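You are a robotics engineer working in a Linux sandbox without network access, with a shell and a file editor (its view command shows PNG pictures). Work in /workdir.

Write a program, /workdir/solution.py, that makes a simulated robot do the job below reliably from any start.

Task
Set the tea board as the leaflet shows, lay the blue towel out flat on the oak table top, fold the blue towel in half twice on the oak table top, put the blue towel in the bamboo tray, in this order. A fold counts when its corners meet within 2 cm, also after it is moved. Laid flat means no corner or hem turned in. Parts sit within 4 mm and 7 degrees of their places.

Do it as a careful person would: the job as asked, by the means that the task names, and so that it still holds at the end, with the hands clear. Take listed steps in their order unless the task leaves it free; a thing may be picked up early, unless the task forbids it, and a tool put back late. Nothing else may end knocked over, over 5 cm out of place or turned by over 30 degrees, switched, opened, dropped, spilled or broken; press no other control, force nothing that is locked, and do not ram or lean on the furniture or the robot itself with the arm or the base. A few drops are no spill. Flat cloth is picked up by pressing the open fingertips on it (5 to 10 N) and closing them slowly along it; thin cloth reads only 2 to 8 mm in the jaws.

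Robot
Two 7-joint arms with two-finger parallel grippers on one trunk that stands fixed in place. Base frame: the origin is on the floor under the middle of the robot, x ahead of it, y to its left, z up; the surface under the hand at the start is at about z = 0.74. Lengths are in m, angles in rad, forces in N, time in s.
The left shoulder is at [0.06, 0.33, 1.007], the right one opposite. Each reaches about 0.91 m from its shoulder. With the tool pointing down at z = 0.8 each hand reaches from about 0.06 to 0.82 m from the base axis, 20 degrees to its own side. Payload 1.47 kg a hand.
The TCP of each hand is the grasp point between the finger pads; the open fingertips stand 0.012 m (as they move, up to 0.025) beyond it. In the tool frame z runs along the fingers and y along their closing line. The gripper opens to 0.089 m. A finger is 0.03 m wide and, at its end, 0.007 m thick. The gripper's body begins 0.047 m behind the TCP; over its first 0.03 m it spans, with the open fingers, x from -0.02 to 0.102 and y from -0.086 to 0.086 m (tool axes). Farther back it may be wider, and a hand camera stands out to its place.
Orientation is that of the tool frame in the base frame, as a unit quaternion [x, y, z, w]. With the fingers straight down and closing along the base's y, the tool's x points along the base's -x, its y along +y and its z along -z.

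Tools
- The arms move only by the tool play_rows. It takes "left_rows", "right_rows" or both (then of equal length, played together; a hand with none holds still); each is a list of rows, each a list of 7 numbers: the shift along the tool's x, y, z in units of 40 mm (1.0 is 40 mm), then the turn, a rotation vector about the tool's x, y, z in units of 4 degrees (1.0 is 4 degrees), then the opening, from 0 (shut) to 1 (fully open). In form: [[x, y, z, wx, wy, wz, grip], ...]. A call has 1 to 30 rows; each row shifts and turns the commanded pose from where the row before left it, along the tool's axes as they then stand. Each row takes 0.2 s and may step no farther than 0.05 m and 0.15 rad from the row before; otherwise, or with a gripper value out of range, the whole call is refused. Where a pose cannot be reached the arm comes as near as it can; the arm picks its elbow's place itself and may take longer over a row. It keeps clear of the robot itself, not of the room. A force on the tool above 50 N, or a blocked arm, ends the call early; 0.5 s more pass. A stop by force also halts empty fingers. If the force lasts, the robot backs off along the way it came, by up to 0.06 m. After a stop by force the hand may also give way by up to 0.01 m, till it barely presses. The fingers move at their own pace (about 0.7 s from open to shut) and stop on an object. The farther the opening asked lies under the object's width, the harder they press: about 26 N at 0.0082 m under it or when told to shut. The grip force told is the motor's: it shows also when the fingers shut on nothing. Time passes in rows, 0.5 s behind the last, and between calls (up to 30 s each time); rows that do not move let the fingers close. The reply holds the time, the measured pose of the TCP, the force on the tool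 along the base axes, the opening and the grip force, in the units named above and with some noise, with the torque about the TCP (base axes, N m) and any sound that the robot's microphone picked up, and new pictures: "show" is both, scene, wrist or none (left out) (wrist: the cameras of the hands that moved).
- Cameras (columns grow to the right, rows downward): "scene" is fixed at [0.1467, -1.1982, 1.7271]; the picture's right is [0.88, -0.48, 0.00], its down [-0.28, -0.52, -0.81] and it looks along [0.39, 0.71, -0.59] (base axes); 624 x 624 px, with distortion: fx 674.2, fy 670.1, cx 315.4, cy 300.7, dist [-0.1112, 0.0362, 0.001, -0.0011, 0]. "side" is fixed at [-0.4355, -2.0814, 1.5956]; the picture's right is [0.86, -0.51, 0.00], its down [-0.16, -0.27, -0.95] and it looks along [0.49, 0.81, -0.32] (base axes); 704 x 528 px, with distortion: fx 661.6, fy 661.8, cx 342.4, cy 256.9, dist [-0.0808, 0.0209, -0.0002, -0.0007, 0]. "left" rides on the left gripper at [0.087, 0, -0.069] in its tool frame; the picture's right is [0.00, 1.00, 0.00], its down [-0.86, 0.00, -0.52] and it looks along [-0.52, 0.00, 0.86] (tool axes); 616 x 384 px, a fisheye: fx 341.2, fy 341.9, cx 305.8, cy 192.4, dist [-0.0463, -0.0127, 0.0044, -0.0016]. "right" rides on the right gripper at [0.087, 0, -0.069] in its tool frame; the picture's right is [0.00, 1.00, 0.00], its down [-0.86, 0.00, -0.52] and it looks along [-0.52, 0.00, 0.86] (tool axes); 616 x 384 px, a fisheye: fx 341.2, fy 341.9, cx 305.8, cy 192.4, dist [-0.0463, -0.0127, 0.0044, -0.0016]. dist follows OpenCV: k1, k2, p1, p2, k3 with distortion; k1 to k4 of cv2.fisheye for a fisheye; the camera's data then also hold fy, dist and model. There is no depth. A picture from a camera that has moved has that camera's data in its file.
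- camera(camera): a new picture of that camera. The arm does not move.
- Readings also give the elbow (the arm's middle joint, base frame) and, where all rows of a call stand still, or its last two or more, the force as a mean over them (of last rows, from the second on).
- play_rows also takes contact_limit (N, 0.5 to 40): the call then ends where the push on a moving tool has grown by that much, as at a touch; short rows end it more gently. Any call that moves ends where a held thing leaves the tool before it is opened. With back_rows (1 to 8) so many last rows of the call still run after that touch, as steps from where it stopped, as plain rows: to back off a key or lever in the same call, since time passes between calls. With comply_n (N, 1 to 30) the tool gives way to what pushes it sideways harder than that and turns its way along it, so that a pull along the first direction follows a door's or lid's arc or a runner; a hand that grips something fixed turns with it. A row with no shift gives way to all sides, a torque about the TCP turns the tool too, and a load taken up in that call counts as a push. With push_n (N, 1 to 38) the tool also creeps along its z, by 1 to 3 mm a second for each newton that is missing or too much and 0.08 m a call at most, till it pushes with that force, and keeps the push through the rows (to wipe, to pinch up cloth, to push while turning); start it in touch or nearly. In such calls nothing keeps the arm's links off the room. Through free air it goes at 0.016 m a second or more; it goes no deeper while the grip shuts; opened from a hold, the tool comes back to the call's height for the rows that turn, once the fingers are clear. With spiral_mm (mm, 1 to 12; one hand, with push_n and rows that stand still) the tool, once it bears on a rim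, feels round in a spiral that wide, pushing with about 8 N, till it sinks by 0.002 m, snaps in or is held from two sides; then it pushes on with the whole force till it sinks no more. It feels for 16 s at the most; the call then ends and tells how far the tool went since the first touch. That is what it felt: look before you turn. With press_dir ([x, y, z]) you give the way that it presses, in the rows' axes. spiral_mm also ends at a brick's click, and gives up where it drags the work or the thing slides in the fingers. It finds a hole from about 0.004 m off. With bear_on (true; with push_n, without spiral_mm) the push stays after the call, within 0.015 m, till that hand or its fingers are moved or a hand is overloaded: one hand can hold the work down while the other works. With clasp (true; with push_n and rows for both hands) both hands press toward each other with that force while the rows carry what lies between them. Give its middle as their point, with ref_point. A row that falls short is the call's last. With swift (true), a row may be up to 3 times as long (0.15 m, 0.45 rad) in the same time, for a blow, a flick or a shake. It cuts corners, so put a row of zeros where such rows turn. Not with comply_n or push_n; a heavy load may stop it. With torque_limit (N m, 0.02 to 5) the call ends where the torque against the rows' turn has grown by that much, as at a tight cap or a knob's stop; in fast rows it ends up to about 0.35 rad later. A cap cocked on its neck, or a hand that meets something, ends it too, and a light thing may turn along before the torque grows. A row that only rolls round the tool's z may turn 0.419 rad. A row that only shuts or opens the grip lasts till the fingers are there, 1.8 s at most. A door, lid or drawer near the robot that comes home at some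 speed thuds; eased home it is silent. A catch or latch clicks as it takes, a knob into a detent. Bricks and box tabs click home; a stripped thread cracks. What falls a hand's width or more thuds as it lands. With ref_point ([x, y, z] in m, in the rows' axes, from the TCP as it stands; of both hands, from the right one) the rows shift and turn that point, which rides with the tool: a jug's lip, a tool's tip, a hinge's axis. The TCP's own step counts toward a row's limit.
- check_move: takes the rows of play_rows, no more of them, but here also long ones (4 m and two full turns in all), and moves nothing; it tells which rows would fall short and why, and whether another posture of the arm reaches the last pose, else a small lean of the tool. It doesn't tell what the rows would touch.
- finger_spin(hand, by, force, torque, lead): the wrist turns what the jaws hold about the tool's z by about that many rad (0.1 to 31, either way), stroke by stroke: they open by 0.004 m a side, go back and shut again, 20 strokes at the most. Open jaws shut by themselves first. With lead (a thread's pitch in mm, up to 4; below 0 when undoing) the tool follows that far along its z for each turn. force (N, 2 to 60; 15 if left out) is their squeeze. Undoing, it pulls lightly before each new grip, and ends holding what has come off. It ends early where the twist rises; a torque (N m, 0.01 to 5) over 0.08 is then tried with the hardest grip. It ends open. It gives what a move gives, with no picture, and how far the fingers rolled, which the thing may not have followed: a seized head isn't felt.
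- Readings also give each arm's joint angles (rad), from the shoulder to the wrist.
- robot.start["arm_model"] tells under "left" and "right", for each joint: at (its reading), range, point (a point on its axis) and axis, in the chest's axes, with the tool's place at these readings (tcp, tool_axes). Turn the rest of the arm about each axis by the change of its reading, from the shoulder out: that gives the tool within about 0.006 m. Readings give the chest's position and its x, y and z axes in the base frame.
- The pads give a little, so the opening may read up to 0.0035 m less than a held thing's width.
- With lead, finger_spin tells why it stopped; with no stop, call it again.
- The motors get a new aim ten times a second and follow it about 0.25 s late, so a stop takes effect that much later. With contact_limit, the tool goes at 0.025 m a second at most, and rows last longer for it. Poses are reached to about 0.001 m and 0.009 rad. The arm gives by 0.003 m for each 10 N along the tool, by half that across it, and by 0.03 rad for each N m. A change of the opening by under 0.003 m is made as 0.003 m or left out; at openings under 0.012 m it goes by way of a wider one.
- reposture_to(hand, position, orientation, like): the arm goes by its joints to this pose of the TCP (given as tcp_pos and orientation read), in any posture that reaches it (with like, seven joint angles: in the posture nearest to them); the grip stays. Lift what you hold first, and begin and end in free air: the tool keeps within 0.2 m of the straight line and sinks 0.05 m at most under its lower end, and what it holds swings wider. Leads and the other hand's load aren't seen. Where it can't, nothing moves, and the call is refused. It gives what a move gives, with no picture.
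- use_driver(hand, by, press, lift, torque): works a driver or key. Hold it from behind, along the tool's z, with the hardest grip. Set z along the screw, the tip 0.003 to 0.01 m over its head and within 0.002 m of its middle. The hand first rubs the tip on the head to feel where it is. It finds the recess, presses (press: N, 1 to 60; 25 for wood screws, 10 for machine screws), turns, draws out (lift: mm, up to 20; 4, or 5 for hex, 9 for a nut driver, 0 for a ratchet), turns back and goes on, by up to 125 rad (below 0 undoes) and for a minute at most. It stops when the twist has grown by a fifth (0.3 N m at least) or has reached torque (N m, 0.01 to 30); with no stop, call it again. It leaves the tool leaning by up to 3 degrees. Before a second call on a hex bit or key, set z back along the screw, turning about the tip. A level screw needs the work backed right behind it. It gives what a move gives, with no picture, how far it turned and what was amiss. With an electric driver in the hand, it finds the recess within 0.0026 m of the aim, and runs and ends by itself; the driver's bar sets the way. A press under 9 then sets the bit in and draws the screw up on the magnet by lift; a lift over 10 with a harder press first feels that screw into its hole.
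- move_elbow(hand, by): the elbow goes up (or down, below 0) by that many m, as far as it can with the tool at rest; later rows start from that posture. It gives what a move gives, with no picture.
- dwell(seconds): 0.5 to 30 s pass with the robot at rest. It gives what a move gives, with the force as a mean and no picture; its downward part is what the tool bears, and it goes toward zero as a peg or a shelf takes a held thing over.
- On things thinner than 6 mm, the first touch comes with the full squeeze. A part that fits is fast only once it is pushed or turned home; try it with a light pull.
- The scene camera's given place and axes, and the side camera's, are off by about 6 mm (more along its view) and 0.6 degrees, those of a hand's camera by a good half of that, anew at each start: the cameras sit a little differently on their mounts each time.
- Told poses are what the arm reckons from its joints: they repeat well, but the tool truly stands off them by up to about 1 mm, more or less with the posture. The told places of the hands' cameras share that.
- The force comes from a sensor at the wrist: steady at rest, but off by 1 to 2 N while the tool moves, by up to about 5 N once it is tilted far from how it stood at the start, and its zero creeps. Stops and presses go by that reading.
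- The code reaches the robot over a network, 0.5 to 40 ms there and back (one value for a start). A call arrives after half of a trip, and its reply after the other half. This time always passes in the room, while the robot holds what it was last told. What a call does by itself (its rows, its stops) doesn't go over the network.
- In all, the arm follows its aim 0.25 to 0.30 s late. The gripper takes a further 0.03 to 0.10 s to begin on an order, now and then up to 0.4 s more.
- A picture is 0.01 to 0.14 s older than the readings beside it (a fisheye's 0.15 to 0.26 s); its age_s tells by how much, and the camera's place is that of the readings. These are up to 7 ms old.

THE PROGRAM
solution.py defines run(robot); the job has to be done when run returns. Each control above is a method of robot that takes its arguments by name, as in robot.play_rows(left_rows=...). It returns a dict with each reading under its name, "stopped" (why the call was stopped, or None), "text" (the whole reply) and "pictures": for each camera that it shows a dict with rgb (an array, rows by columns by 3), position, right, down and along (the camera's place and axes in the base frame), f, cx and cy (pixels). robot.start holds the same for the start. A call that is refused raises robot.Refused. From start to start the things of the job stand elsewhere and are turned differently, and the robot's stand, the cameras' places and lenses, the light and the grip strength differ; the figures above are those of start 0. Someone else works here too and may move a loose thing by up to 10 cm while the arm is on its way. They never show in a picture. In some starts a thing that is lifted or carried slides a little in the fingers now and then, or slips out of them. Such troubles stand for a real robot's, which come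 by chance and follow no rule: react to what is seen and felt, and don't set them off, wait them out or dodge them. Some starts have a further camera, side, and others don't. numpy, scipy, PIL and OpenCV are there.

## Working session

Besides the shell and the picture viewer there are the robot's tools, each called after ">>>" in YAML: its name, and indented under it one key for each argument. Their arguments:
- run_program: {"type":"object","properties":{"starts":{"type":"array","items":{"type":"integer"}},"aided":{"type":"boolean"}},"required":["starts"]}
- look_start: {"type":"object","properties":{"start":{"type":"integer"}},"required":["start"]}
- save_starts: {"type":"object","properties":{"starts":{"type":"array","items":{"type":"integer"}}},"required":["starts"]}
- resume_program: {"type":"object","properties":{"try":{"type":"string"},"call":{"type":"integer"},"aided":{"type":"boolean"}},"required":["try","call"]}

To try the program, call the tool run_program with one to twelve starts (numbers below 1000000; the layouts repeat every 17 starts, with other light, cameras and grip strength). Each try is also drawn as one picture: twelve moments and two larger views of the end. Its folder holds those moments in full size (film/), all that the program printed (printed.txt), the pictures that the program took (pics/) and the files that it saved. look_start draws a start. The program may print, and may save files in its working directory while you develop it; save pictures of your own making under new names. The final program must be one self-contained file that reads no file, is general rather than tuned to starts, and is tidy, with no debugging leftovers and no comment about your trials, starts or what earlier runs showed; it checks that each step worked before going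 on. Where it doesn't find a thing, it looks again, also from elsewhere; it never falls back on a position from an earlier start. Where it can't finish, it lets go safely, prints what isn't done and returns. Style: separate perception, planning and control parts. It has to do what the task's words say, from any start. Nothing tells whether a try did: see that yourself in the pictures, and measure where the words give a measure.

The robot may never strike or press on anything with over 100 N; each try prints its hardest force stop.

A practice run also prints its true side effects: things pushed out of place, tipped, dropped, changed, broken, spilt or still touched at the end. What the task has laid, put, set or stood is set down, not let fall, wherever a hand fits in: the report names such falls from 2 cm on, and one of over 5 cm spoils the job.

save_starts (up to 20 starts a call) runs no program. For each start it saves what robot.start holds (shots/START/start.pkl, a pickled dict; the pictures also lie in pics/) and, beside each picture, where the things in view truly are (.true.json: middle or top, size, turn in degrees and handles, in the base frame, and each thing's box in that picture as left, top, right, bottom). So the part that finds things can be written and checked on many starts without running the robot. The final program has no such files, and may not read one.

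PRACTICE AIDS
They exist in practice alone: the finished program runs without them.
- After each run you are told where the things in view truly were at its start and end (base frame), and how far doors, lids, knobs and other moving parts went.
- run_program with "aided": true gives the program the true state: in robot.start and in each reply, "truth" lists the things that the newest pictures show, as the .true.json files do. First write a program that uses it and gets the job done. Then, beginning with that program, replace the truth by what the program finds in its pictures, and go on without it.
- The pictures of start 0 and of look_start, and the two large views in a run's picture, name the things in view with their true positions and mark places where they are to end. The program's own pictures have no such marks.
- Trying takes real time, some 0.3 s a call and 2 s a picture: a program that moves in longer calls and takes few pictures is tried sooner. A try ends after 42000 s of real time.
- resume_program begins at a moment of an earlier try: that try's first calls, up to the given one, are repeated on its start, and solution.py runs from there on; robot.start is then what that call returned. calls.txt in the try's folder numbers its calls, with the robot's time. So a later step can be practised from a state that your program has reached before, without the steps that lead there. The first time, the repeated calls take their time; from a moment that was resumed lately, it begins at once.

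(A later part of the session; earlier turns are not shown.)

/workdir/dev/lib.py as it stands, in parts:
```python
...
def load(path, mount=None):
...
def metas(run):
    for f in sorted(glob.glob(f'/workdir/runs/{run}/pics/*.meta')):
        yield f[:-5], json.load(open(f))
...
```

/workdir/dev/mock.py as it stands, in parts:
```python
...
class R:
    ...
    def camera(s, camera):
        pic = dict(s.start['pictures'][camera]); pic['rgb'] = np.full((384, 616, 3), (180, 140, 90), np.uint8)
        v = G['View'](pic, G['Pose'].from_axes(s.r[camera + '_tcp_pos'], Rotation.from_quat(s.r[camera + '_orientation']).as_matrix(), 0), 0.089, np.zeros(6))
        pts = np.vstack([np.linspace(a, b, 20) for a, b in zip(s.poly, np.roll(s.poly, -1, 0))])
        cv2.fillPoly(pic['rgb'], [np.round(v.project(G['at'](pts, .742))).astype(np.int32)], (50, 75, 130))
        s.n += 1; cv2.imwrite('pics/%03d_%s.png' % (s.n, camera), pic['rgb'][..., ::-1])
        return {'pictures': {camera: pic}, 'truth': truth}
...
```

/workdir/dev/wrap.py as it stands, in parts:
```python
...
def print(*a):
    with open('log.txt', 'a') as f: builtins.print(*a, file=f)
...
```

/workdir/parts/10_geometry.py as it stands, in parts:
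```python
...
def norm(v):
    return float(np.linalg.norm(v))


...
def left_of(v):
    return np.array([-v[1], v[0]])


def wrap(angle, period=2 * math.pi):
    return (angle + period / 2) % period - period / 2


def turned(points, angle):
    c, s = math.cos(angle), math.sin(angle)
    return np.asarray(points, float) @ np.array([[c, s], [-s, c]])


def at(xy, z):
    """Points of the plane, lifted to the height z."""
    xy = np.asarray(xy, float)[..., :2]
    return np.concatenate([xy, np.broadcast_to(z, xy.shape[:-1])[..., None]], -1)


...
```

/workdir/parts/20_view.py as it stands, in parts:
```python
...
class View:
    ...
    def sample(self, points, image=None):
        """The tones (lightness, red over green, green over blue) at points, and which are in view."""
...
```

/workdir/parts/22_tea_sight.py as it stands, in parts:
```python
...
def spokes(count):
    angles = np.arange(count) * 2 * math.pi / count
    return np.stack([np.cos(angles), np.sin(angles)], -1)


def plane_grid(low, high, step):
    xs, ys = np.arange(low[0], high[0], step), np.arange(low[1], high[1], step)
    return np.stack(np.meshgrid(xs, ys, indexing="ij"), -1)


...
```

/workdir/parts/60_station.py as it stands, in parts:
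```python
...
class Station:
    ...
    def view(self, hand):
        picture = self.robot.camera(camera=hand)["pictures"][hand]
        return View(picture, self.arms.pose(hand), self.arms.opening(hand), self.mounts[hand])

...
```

```bash
cd /workdir; cat > /tmp/v.py <<'E'
exec(open('/workdir/dev/states.py').read().split("if __name__")[0])
ims=[]
for r in sorted(glob.glob('/workdir/runs/0[01][0289]*')):
    best=None
    for f,m in metas(r.split('/')[-1]):
        t=[t for t in m['truth'] or [] if 'tray' in t['name']]
        if not t or not m.get('tcp'): continue
        v=load(f); c=np.array(t[0].get('top') or t[0]['centre'])
        g=plane_grid(c[:2]-.13,c[:2]+.13,.001); T,seen=v.sample(at(g,.762))
        if best is None or seen.mean()>best[0]: best=(seen.mean(),T,f,t,v.place)
    if best and best[0]>.85: 
        ims.append(np.clip((best[1][::-1,::-1,0]+.6)*255,0,255).astype(np.uint8)); print(best[2][14:],best[4].round(2),best[3] if len(ims)==1 else '')
ims=ims[:14]; ims+= [ims[0]*0]*(-len(ims)%7)
cv2.imwrite('/tmp/a.png',np.vstack([np.hstack(ims[i:i+7]) for i in range(0,len(ims),7)]))
E
python3 /tmp/v.py; sed -n 76,166p parts/22_tea_sight.py; sed -n 224,262p parts/22_tea_sight.py
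```

```text
    def point(self, local, height=BOARD_TOP):
        return at(self.middle[:2] + turned(local, self.yaw), self.middle[2] + height)


def spokes(count):
    angles = np.arange(count) * 2 * math.pi / count
    return np.stack([np.cos(angles), np.sin(angles)], -1)


def plane_grid(low, high, step):
    xs, ys = np.arange(low[0], high[0], step), np.arange(low[1], high[1], step)
    return np.stack(np.meshgrid(xs, ys, indexing="ij"), -1)


def part_outline(kind, foot, count=48):
    """Points on a part's rims, their outward normals and the changes of tone across them."""
    out = spokes(count)
    return (np.vstack([foot + at(out * radius, z) for radius, z, _ in kind.rims]),
            np.vstack([at(out, 0.0)] * len(kind.rims)),
            np.vstack([np.tile(change, (count, 1)) for _, _, change in kind.rims]))


def board_outline(board, eye, rings=RINGS):
    """Like part_outline; a wall that faces the eye ends at its foot, any other at its top."""
    pieces = []
    for seat, inner, outer in rings:
        out = spokes(32)
        pieces.append((seat + out * inner, -out, BOARD_TOP, RING_TOP, DARKER))
        pieces.append((seat + out * outer, out, BOARD_TOP, RING_TOP, DARKER))
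    for out in spokes(4):
        along = np.linspace(-0.45, 0.45, 20)[:, None] * left_of(out)
        pieces.append(((out / 2 + along) * BOARD_SIZE, np.tile(out, (20, 1)), 0.0, BOARD_TOP, LIGHTER))
    points, normals, changes = [], [], []
    for local, out, low, high, change in pieces:
        rim, normal = board.point(local, high), at(turned(out, board.yaw), 0.0)
        rim[np.sum((eye - rim) * normal, 1) > 0, 2] -= high - low
        points.append(rim)
        normals.append(normal)
        changes.append(np.tile(change, (len(rim), 1)))
    return np.vstack(points), np.vstack(normals), np.vstack(changes)


def find_edges(view, outline, reach):
    """The sharpest fitting edge along each normal: which points have one, its pixel, the
    normal in the picture, and how many points are in view."""
    points, normals, changes = outline
    across = view.project(points + normals * 0.001) - view.project(points - normals * 0.001)
    step = 0.002 * 0.5 / max(np.median(np.linalg.norm(across, axis=1)), 0.2)
    count = int(reach / step) + 4
    offsets = np.arange(-count, count + 1) * step
    tones, seen = view.sample(points[:, None] + normals[:, None] * offsets[:, None])
    level = np.einsum("nkc,nc->nk", tones, changes)
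    slope = (level[:, 4:] - level[:, :-4]) * (seen[:, 4:] & seen[:, :-4])
    best = np.argmax(slope[:, 1:-1], 1) + 1
    a, b, c = (slope[np.arange(len(best)), best + k] for k in (-1, 0, 1))
    shift = offsets[best + 2] + step * np.clip((a - c) / np.minimum(2 * (a - 2 * b + c), -1e-6), -0.5, 0.5)
    in_view = seen[:, count - 3:count + 4].all(1)
    found = np.flatnonzero(in_view & (b > 0.06) & (b >= a) & (b >= c))
    pixels = view.project(points + normals * shift[:, None])
    tangents = np.cross(UP, normals) * 0.001
    along = view.project(points + tangents) - view.project(points - tangents)
    across = np.stack([along[:, 1], -along[:, 0]], -1) / np.linalg.norm(along, axis=1)[:, None]
    return found, pixels[found], across[found], int(in_view.sum())


def fit_outline(views, outline_of, guess, spread, reaches=(0.005, 0.002)):
    """Fits the values behind outline_of(values, view) to the edges in the views. spread is how
    far each may stray from the guess. Returns them, and the share of the outline that fits."""
    guess, spread = np.asarray(guess, float), np.asarray(spread, float)
    values, steps, quality = guess, np.zeros(len(guess)), 0.0
    for reach in reaches:
        edges = [find_edges(view, outline_of(values, view), reach) for view in views]

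        def misses(trial):
            parts = []
            for view, (found, pixels, across, _) in zip(views, edges):
                points = outline_of(trial, view)[0][found]
                parts.append(np.sum((view.project(points) - pixels) * across, 1))
            return np.concatenate(parts)

        if sum(len(e[0]) for e in edges) < 12:
            return guess, 0.0
        steps = optimize.least_squares(lambda s: np.append(misses(guess + s * spread), 0.3 * s), steps,
                                       loss="cauchy", f_scale=0.6, max_nfev=15, xtol=1e-3, ftol=1e-3).x
        values = guess + steps * spread
        whole = len(views) * len(outline_of(values, views[0])[0])
        distance = min(norm(outline_of(values, view)[0].mean(0) - view.place) for view in views)
        leeway = max(1.3, 0.0008 * views[0].focal[0] / distance)
        quality = np.sum(abs(misses(values)) < leeway) / max(sum(e[3] for e in edges), 0.45 * whole)
    return values, float(quality)

def fit_board(views, board, rings=RINGS, reaches=(0.004, 0.002)):
    def outline(values, view):
        return board_outline(Board(at(values[:2], board.middle[2]), values[2]), view.place, rings)

    values, quality = fit_outline(views, outline, (*board.middle[:2], board.yaw), (0.01, 0.01, 0.05), reaches)
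    return Board(at(values[:2], board.middle[2]), values[2], quality)


def find_board(view, z, low, high, rings=RINGS):
    """The board within a rectangle, or None. Dark wood gives its outline, the rings its front."""
    step = 0.003
    grid = plane_grid(np.subtract(low, 0.16), np.add(high, 0.16), step)
    tones, seen = view.sample(at(grid, z + BOARD_TOP))
    wood = ((is_dark_wood(tones) * (1 - is_clay(tones)) - 0.8 * is_oak(tones) - is_grey(tones)) * seen).astype(np.float32)
    patch = plane_grid((-0.159, -0.159), (0.16, 0.16), step)
    candidates = []
    for yaw in np.radians(np.arange(0, 180, 4)):
        beyond = np.max(abs(turned(patch, -yaw)) - BOARD_SIZE / 2, -1)
        kernel = (beyond < 0) * (1.0 + 2.0 * (beyond > -0.012)) - 3.0 * ((beyond > 0) & (beyond < 0.012))
        score = cv2.filter2D(wood, -1, kernel.astype(np.float32), borderType=cv2.BORDER_CONSTANT)
        i, j = np.unravel_index(np.argmax(score), score.shape)
        candidates.append((score[i, j], grid[i, j], yaw))
    _, middle, yaw = max(candidates, key=lambda c: c[0])
    boards = [fit_board([view], Board(at(middle, z), yaw + flip), rings, (0.008, 0.004, 0.002)) for flip in (0, math.pi)]
    best = max(boards, key=lambda b: b.quality)
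    return best if best.quality > 0.55 else None


def calibrate(views, board):
    """The camera's true seat on its mount and the board's place, from views of it from all round."""
    def outline(values, view):
        view.remount(values[3:])
        return board_outline(Board(at(values[:2], board.middle[2]), values[2]), view.place)

    spread = (0.01, 0.01, 0.05) + (0.003,) * 3 + (0.008,) * 3
    values, quality = fit_outline(views, outline, (*board.middle[:2], board.yaw, *np.zeros(6)), spread,
                                  (0.007, 0.005, 0.003, 0.002))
    return values[3:], Board(at(values[:2], board.middle[2]), values[2], quality)
Traceback (most recent call last):
  File "/tmp/v.py", line 8, in <module>
    v=load(f); c=np.array(t[0].get('top') or t[0]['centre'])
  File "<string>", line 23, in load
  File "/workdir/parts/20_view.py", line 12, in __init__
    self.remount(mount)
    ~~~~~~~~~~~~^^^^^^^
  File "/workdir/parts/20_view.py", line 21, in remount
    self.place = self.told_place + mount[:3] @ self.told_axes
                                   ~~~~~^^^^
IndexError: too many indices for array: array is 0-dimensional, but 1 were indexed
```

View /tmp/a.png

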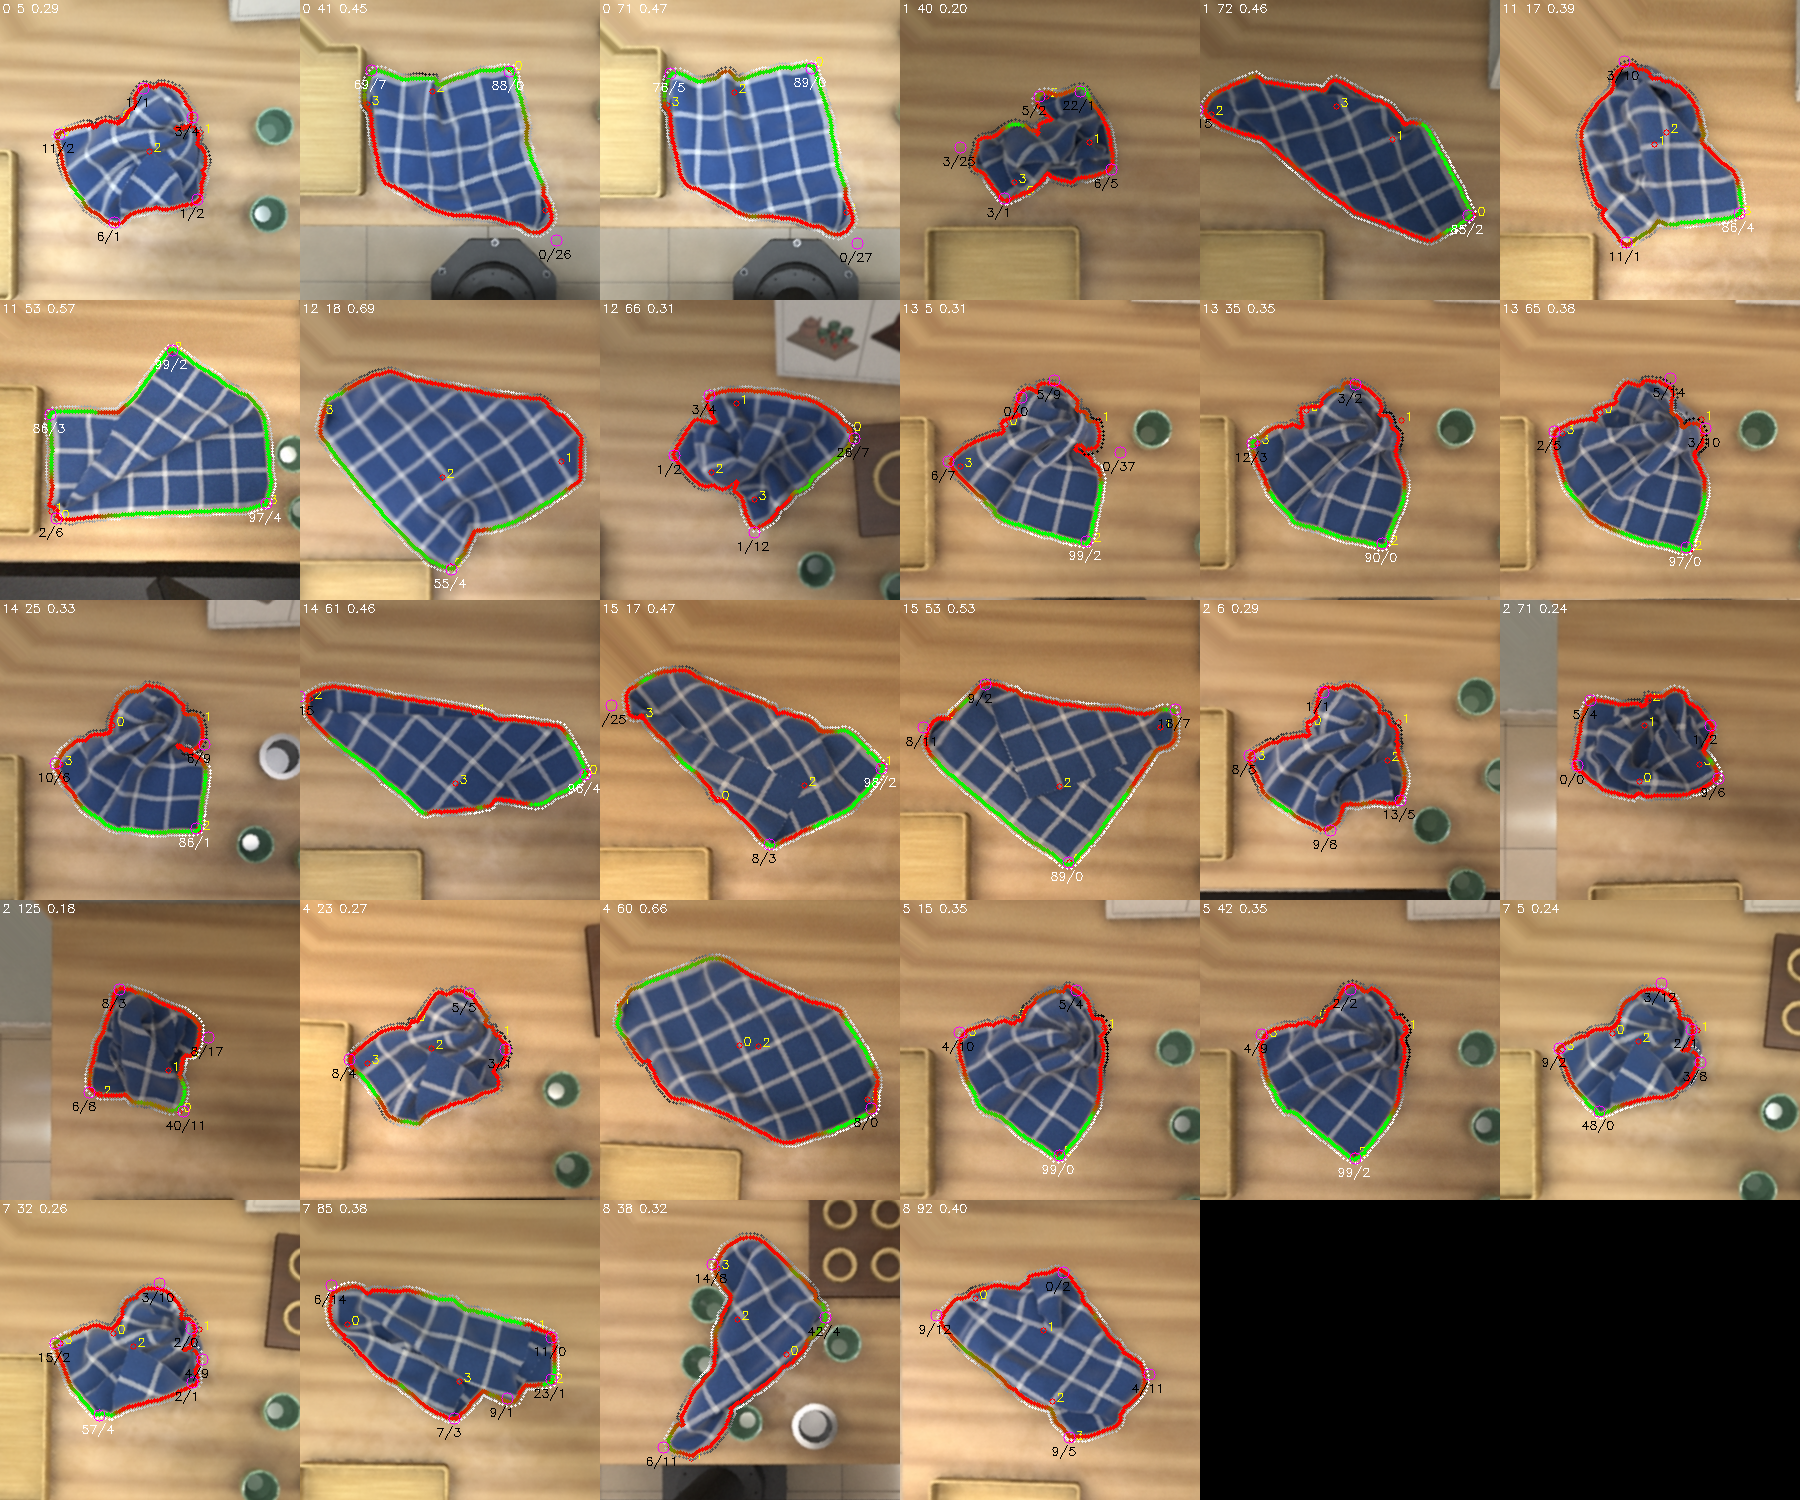

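```bash
cd /workdir; sed -i "s#runs/0\[01\]\[0289\]\*#runs/01[023]*#" /tmp/v.py; rm /tmp/a.png; python3 /tmp/v.py
```

```text
010_start4/pics/005_right [0.36 0.02 1.17] [{'name': 'cloth tray', 'top': [0.38, 0.36, 0.745], 'size': [0.195, 0.195], 'yaw': -90.0}, {'name': 'bamboo tray', 'centre': [0.38, 0.36, 0.751], 'size': [0.205, 0.205, 0.022], 'yaw': -90.0, 'tilt': 0, 'foot_top_z': [0.74, 0.762]}]
010_start8/pics/005_right [0.36 0.02 1.17] 
012_start0/pics/006_right [ 0.5  -0.08  1.19] 
012_start1/pics/006_right [ 0.46 -0.01  1.19] 
012_start11/pics/022_right [0.39 0.02 1.19] 
012_start12/pics/073_right [ 0.5  -0.03  1.19] 
012_start13/pics/006_right [ 0.47 -0.01  1.19] 
012_start14/pics/006_right [0.42 0.01 1.19] 
012_start15/pics/044_right [0.55 0.09 1.19] 
012_start2/pics/086_right [0.49 0.08 1.19] 
012_start4/pics/079_right [0.55 0.16 1.19] 
012_start5/pics/006_right [0.37 0.07 1.19] 
012_start7/pics/042_right [0.41 0.07 1.19] 
012_start8/pics/007_right [ 0.36 -0.06  1.19] 
013_start13/pics/006_right [ 0.47 -0.01  1.19] 
013_start22/pics/055_right [0.41 0.02 1.19] 
013_start30/pics/006_right [ 0.47 -0.01  1.19] 
013_start39/pics/057_right [0.42 0.03 1.19] 
013_start47/pics/006_right [ 0.47 -0.01  1.19] 
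013_start5/pics/006_right [0.37 0.07 1.19] 
013_start56/pics/031_right [0.41 0.03 1.19] 
013_start64/pics/006_right [ 0.47 -0.01  1.19] 
013_start73/pics/006_right [0.37 0.07 1.19] 
013_start81/pics/006_right [ 0.47 -0.01  1.19] 
013_start90/pics/029_right [0.4  0.03 1.19] 
013_start98/pics/006_right [ 0.47 -0.01  1.19] Traceback (most recent call last):
  File "/tmp/v.py", line 14, in <module>
    cv2.imwrite('/tmp/a.png',np.vstack([np.hstack(ims[i:i+7]) for i in range(0,len(ims),7)]))
                                        ~~~~~~~~~^^^^^^^^^^^^
    return _nx.concatenate(arrs, 1, dtype=dtype, casting=casting)
           ~~~~~~~~~~~~~~~^^^^^^^^^^^^^^^^^^^^^^^^^^^^^^^^^^^^^^^
ValueError: all the input array dimensions except for the concatenation axis must match exactly, but along dimension 0, the array at index 0 has size 260 and the array at index 3 has size 261
```

```bash
cd /workdir; sed -i "s#best\[1\]\[::-1,::-1,0\]#best[1][259::-1,259::-1,0]#; s#; print(best.*##" /tmp/v.py; python3 /tmp/v.py
```

```text
(no output)
```

View /tmp/a.png

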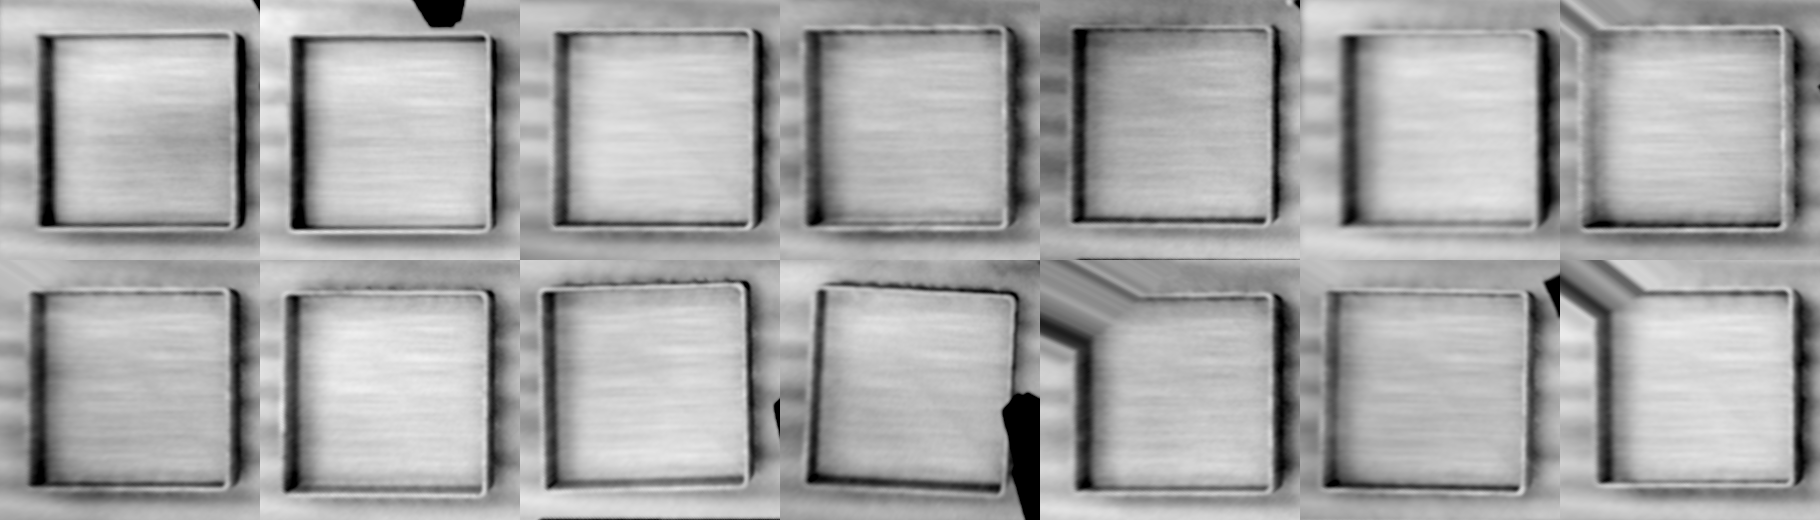

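```bash
cd /workdir; cat > parts/25_tray_sight.py <<'E'

# ---------------------------------------------------------------- perception: the tray

TRAY_HALF, TRAY_RIM, TRAY_FLOOR = 0.1, 0.022, 0.005


@dataclass
class Tray:
    middle: np.ndarray
    yaw: float
    quality: float = 0.0

    def rim(self, count=30):
        """Points along the middle of the rim, and the ways out from them."""
        outs = np.repeat(turned(spokes(4), self.yaw), count, axis=0)
        along = np.tile(np.linspace(-1, 1, count), 4)[:, None] * turned(outs, math.pi / 2)
        return self.middle + TRAY_HALF * (outs + along), outs

    def beyond(self, points):
        """How far points lie outside the rim; negative inside."""
        return np.max(abs(turned(np.asarray(points)[..., :2] - self.middle, -self.yaw)), -1) - TRAY_HALF


def rim_contrast(view, points, outs, z):
    """How much lighter wood is at points than beside them, where a wall would face the camera."""
    toward = np.sign(np.sum((view.place[:2] - points) * outs, -1, keepdims=True))
    (top, seen), (wall, seen_too) = (view.sample(at(points + toward * outs * by, z + TRAY_RIM)) for by in (0.0, 0.0055))
    wooden = (np.minimum(top[..., 2], wall[..., 2]) > -0.14) & (np.maximum(top[..., 1], wall[..., 1]) < 0.11)
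    usable = seen & seen_too & (np.minimum(top[..., 2], wall[..., 2]) > -0.3)
    return np.tanh((top[..., 0] - wall[..., 0]) / 0.15) * (wooden & usable), usable


def fit_tray(view, tray, z):
    def contrast(values):
        return rim_contrast(view, *Tray(values[:2], values[2]).rim(), z)

    guess = np.array([*tray.middle, tray.yaw])
    values = optimize.minimize(lambda v: 50 * norm((v - guess) * [1, 1, 0.1]) - contrast(v)[0].sum(), guess, method="Nelder-Mead",
                               options={"initial_simplex": guess + np.vstack([np.zeros(3), np.diag([0.003, 0.003, 0.02])]),
                                        "xatol": 2e-4, "fatol": 0.05}).x
    found, usable = contrast(values)
    return Tray(values[:2], values[2], float(np.sum(found > 0.25) / max(usable.sum(), 45)))


def find_tray(view, z):
    """The tray, if most of it is in the picture."""
    step = 0.002
    grid = plane_grid(view.place[:2] - 0.6, view.place[:2] + 0.6, step)
    patch = plane_grid((-0.14, -0.14), (0.141, 0.141), step)
    candidates = []
    for yaw in np.radians(np.arange(-45, 45, 3)):
        score = 0.0
        for out in turned(np.eye(2), yaw):
            lines = (abs(abs(patch @ out) - TRAY_HALF) < 0.6 * step) & (abs(patch @ left_of(out)) < TRAY_HALF)
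            contrast = rim_contrast(view, grid, out, z)[0].astype(np.float32)
            score = score + cv2.filter2D(contrast, -1, (lines / lines.sum()).astype(np.float32), borderType=cv2.BORDER_CONSTANT)
        i, j = np.unravel_index(np.argmax(score), score.shape)
        candidates.append(Tray(grid[i, j], yaw, score[i, j] / 2))
    best = max(candidates, key=lambda tray: tray.quality)
    return fit_tray(view, best, z) if best.quality > 0.45 else None
E
cat > /tmp/v.py <<'E'
exec(open('/workdir/dev/states.py').read().split("if __name__")[0])
import time
for r in sorted(glob.glob('/workdir/runs/01[023]*'))[:16]:
    L=[(f,m) for f,m in metas(r.split('/')[-1]) if m.get('tcp') and m['tcp'][2]>1.0]
    for f,m in L[:2]+L[-1:]:
        t=[t for t in m['truth'] or [] if t['name']=='bamboo tray']
        v=load(f); t0=time.time(); T=find_tray(v,.74); dt=time.time()-t0
        if t:
            tt=Tray(np.array(t[0]['centre'][:2]),math.radians(t[0]['yaw'])); vis=rim_contrast(v,*tt.rim(),.74)[1].mean()
            print(f[14:],'vis %.2f'%vis,None if T is None else (np.round(1000*(T.middle-tt.middle)).tolist(),round(math.degrees(wrap(T.yaw-tt.yaw,math.pi/2)),1),round(T.quality,2)),'local %.2f'%fit_tray(v,tt,.74).quality,'off %.2f'%fit_tray(v,Tray(tt.middle+[.03,-.04],tt.yaw),.74).quality,round(dt,1))
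        else: print(f[14:],'none',T)
E
python3 /tmp/v.py
```

```text
010_start4/pics/005_right vis 1.00 ([-1.0, -7.0], 0.4, 0.97) local 0.96 off 0.15 5.8
010_start4/pics/007_right vis 0.13 None local 0.04 off 0.02 5.9
010_start4/pics/061_right vis 0.16 None local 0.42 off 0.02 5.7
010_start8/pics/005_right vis 0.94 ([-3.0, -1.0], 0.1, 0.96) local 0.96 off 0.30 5.8
010_start8/pics/007_right vis 0.47 None local 0.98 off 0.15 5.5
010_start8/pics/021_right vis 1.00 ([0.0, 3.0], -0.3, 0.99) local 0.99 off 0.18 5.6
012_start0/pics/006_right vis 1.00 ([1.0, -5.0], -0.1, 0.97) local 0.96 off 0.25 5.7
012_start0/pics/022_right vis 1.00 ([1.0, -4.0], -0.3, 0.96) local 0.97 off 0.16 5.7
012_start0/pics/095_right vis 0.68 ([0.0, -1.0], 0.1, 0.98) local 0.98 off 0.15 5.7
012_start1/pics/006_right vis 1.00 ([1.0, 6.0], 0.1, 0.97) local 0.97 off 0.28 5.8
012_start1/pics/037_right vis 0.82 ([1.0, 5.0], 0.4, 0.98) local 0.96 off 0.11 5.7
012_start1/pics/107_right vis 0.81 ([2.0, 5.0], -0.0, 0.99) local 0.99 off 0.14 5.8
012_start11/pics/006_right vis 0.96 ([3.0, -3.0], -0.3, 0.96) local 0.96 off 0.26 5.7
012_start11/pics/022_right vis 1.00 ([4.0, -1.0], 0.4, 0.97) local 0.97 off 0.22 5.7
012_start11/pics/084_right vis 0.57 ([4.0, -1.0], -0.2, 0.96) local 0.96 off 0.20 5.8
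012_start12/pics/006_right vis 0.92 ([-2.0, -8.0], 0.0, 0.97) local 0.97 off 0.28 6.0
012_start12/pics/025_right vis 0.83 ([-2.0, -4.0], -0.2, 0.95) local 0.95 off 0.05 5.8
012_start12/pics/118_right vis 0.91 ([-2.0, -10.0], -0.1, 0.97) local 0.47 off 0.25 6.0
012_start13/pics/006_right vis 0.96 ([1.0, 7.0], 0.3, 0.98) local 0.99 off 0.25 6.4
012_start13/pics/019_right vis 0.88 ([1.0, 8.0], 0.1, 0.99) local 0.99 off 0.23 6.4
012_start13/pics/084_right vis 0.87 ([1.0, 8.0], -0.2, 1.0) local 1.00 off 0.25 6.3
012_start14/pics/006_right vis 0.98 ([1.0, 3.0], -0.0, 0.97) local 0.97 off 0.26 5.8
012_start14/pics/020_right vis 0.88 ([0.0, 2.0], -0.1, 0.96) local 0.96 off 0.23 5.9
012_start14/pics/097_right vis 0.83 ([-1.0, 1.0], 0.0, 0.98) local 0.98 off 0.06 5.8
012_start15/pics/007_right vis 1.00 ([-3.0, 5.0], -0.1, 0.99) local 0.99 off 0.30 5.9
012_start15/pics/023_right vis 1.00 ([-5.0, 4.0], -0.3, 0.97) local 0.46 off 0.33 6.1
012_start15/pics/104_right vis 0.89 None local 0.98 off 0.21 5.9
012_start2/pics/007_right vis 0.74 ([2.0, 8.0], 0.0, 0.98) local 0.98 off 0.22 6.0
012_start2/pics/040_right vis 0.95 ([3.0, 6.0], -0.1, 0.99) local 1.00 off 0.08 5.7
012_start2/pics/153_right vis 0.71 ([-0.0, 4.0], 0.0, 1.0) local 1.00 off 0.16 6.0
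012_start4/pics/006_right vis 0.81 ([-4.0, -2.0], 0.2, 0.97) local 0.97 off 0.22 6.0
012_start4/pics/018_right vis 0.80 ([-4.0, -3.0], 0.7, 0.97) local 0.97 off 0.26 5.9
012_start4/pics/095_right vis 0.82 ([-4.0, 1.0], 0.5, 0.97) local 0.97 off 0.06 6.1
012_start5/pics/006_right vis 0.81 ([-5.0, -3.0], 0.5, 0.96) local 0.49 off 0.14 6.2
012_start5/pics/020_right vis 0.76 ([-5.0, -1.0], 0.6, 0.97) local 0.49 off 0.29 6.1
012_start5/pics/081_right vis 0.75 ([-3.0, -5.0], -0.0, 0.97) local 0.97 off 0.31 5.9
012_start7/pics/006_right vis 0.97 ([-1.0, 5.0], 0.3, 0.99) local 0.99 off 0.27 5.9
012_start7/pics/018_right vis 0.96 ([-0.0, 5.0], 0.5, 0.98) local 0.98 off 0.29 6.0
012_start7/pics/109_right vis 0.77 ([-2.0, 3.0], 0.2, 1.0) local 1.00 off 0.17 6.2
012_start8/pics/007_right vis 0.87 ([3.0, -4.0], -0.1, 0.95) local 0.95 off 0.29 6.7
012_start8/pics/027_right vis 0.72 ([7.0, -2.0], -0.1, 0.89) local 0.89 off 0.11 6.1
012_start8/pics/130_right vis 0.71 ([8.0, -1.0], 0.1, 0.92) local 0.92 off 0.05 6.0
013_start13/pics/006_right vis 0.97 ([1.0, 7.0], 0.2, 0.98) local 0.98 off 0.28 6.2
013_start13/pics/027_right vis 0.87 ([0.0, 8.0], 0.3, 0.99) local 1.00 off 0.23 6.4
013_start13/pics/030_right vis 0.80 ([1.0, 7.0], 0.1, 0.99) local 0.99 off 0.24 6.8
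013_start22/pics/006_right vis 0.82 ([1.0, -3.0], 0.3, 0.97) local 0.97 off 0.33 5.7
013_start22/pics/019_right vis 0.78 ([1.0, -3.0], 0.6, 0.97) local 0.97 off 0.31 5.4
013_start22/pics/055_right vis 0.98 ([1.0, -3.0], 0.7, 0.97) local 0.96 off 0.32 5.6
```

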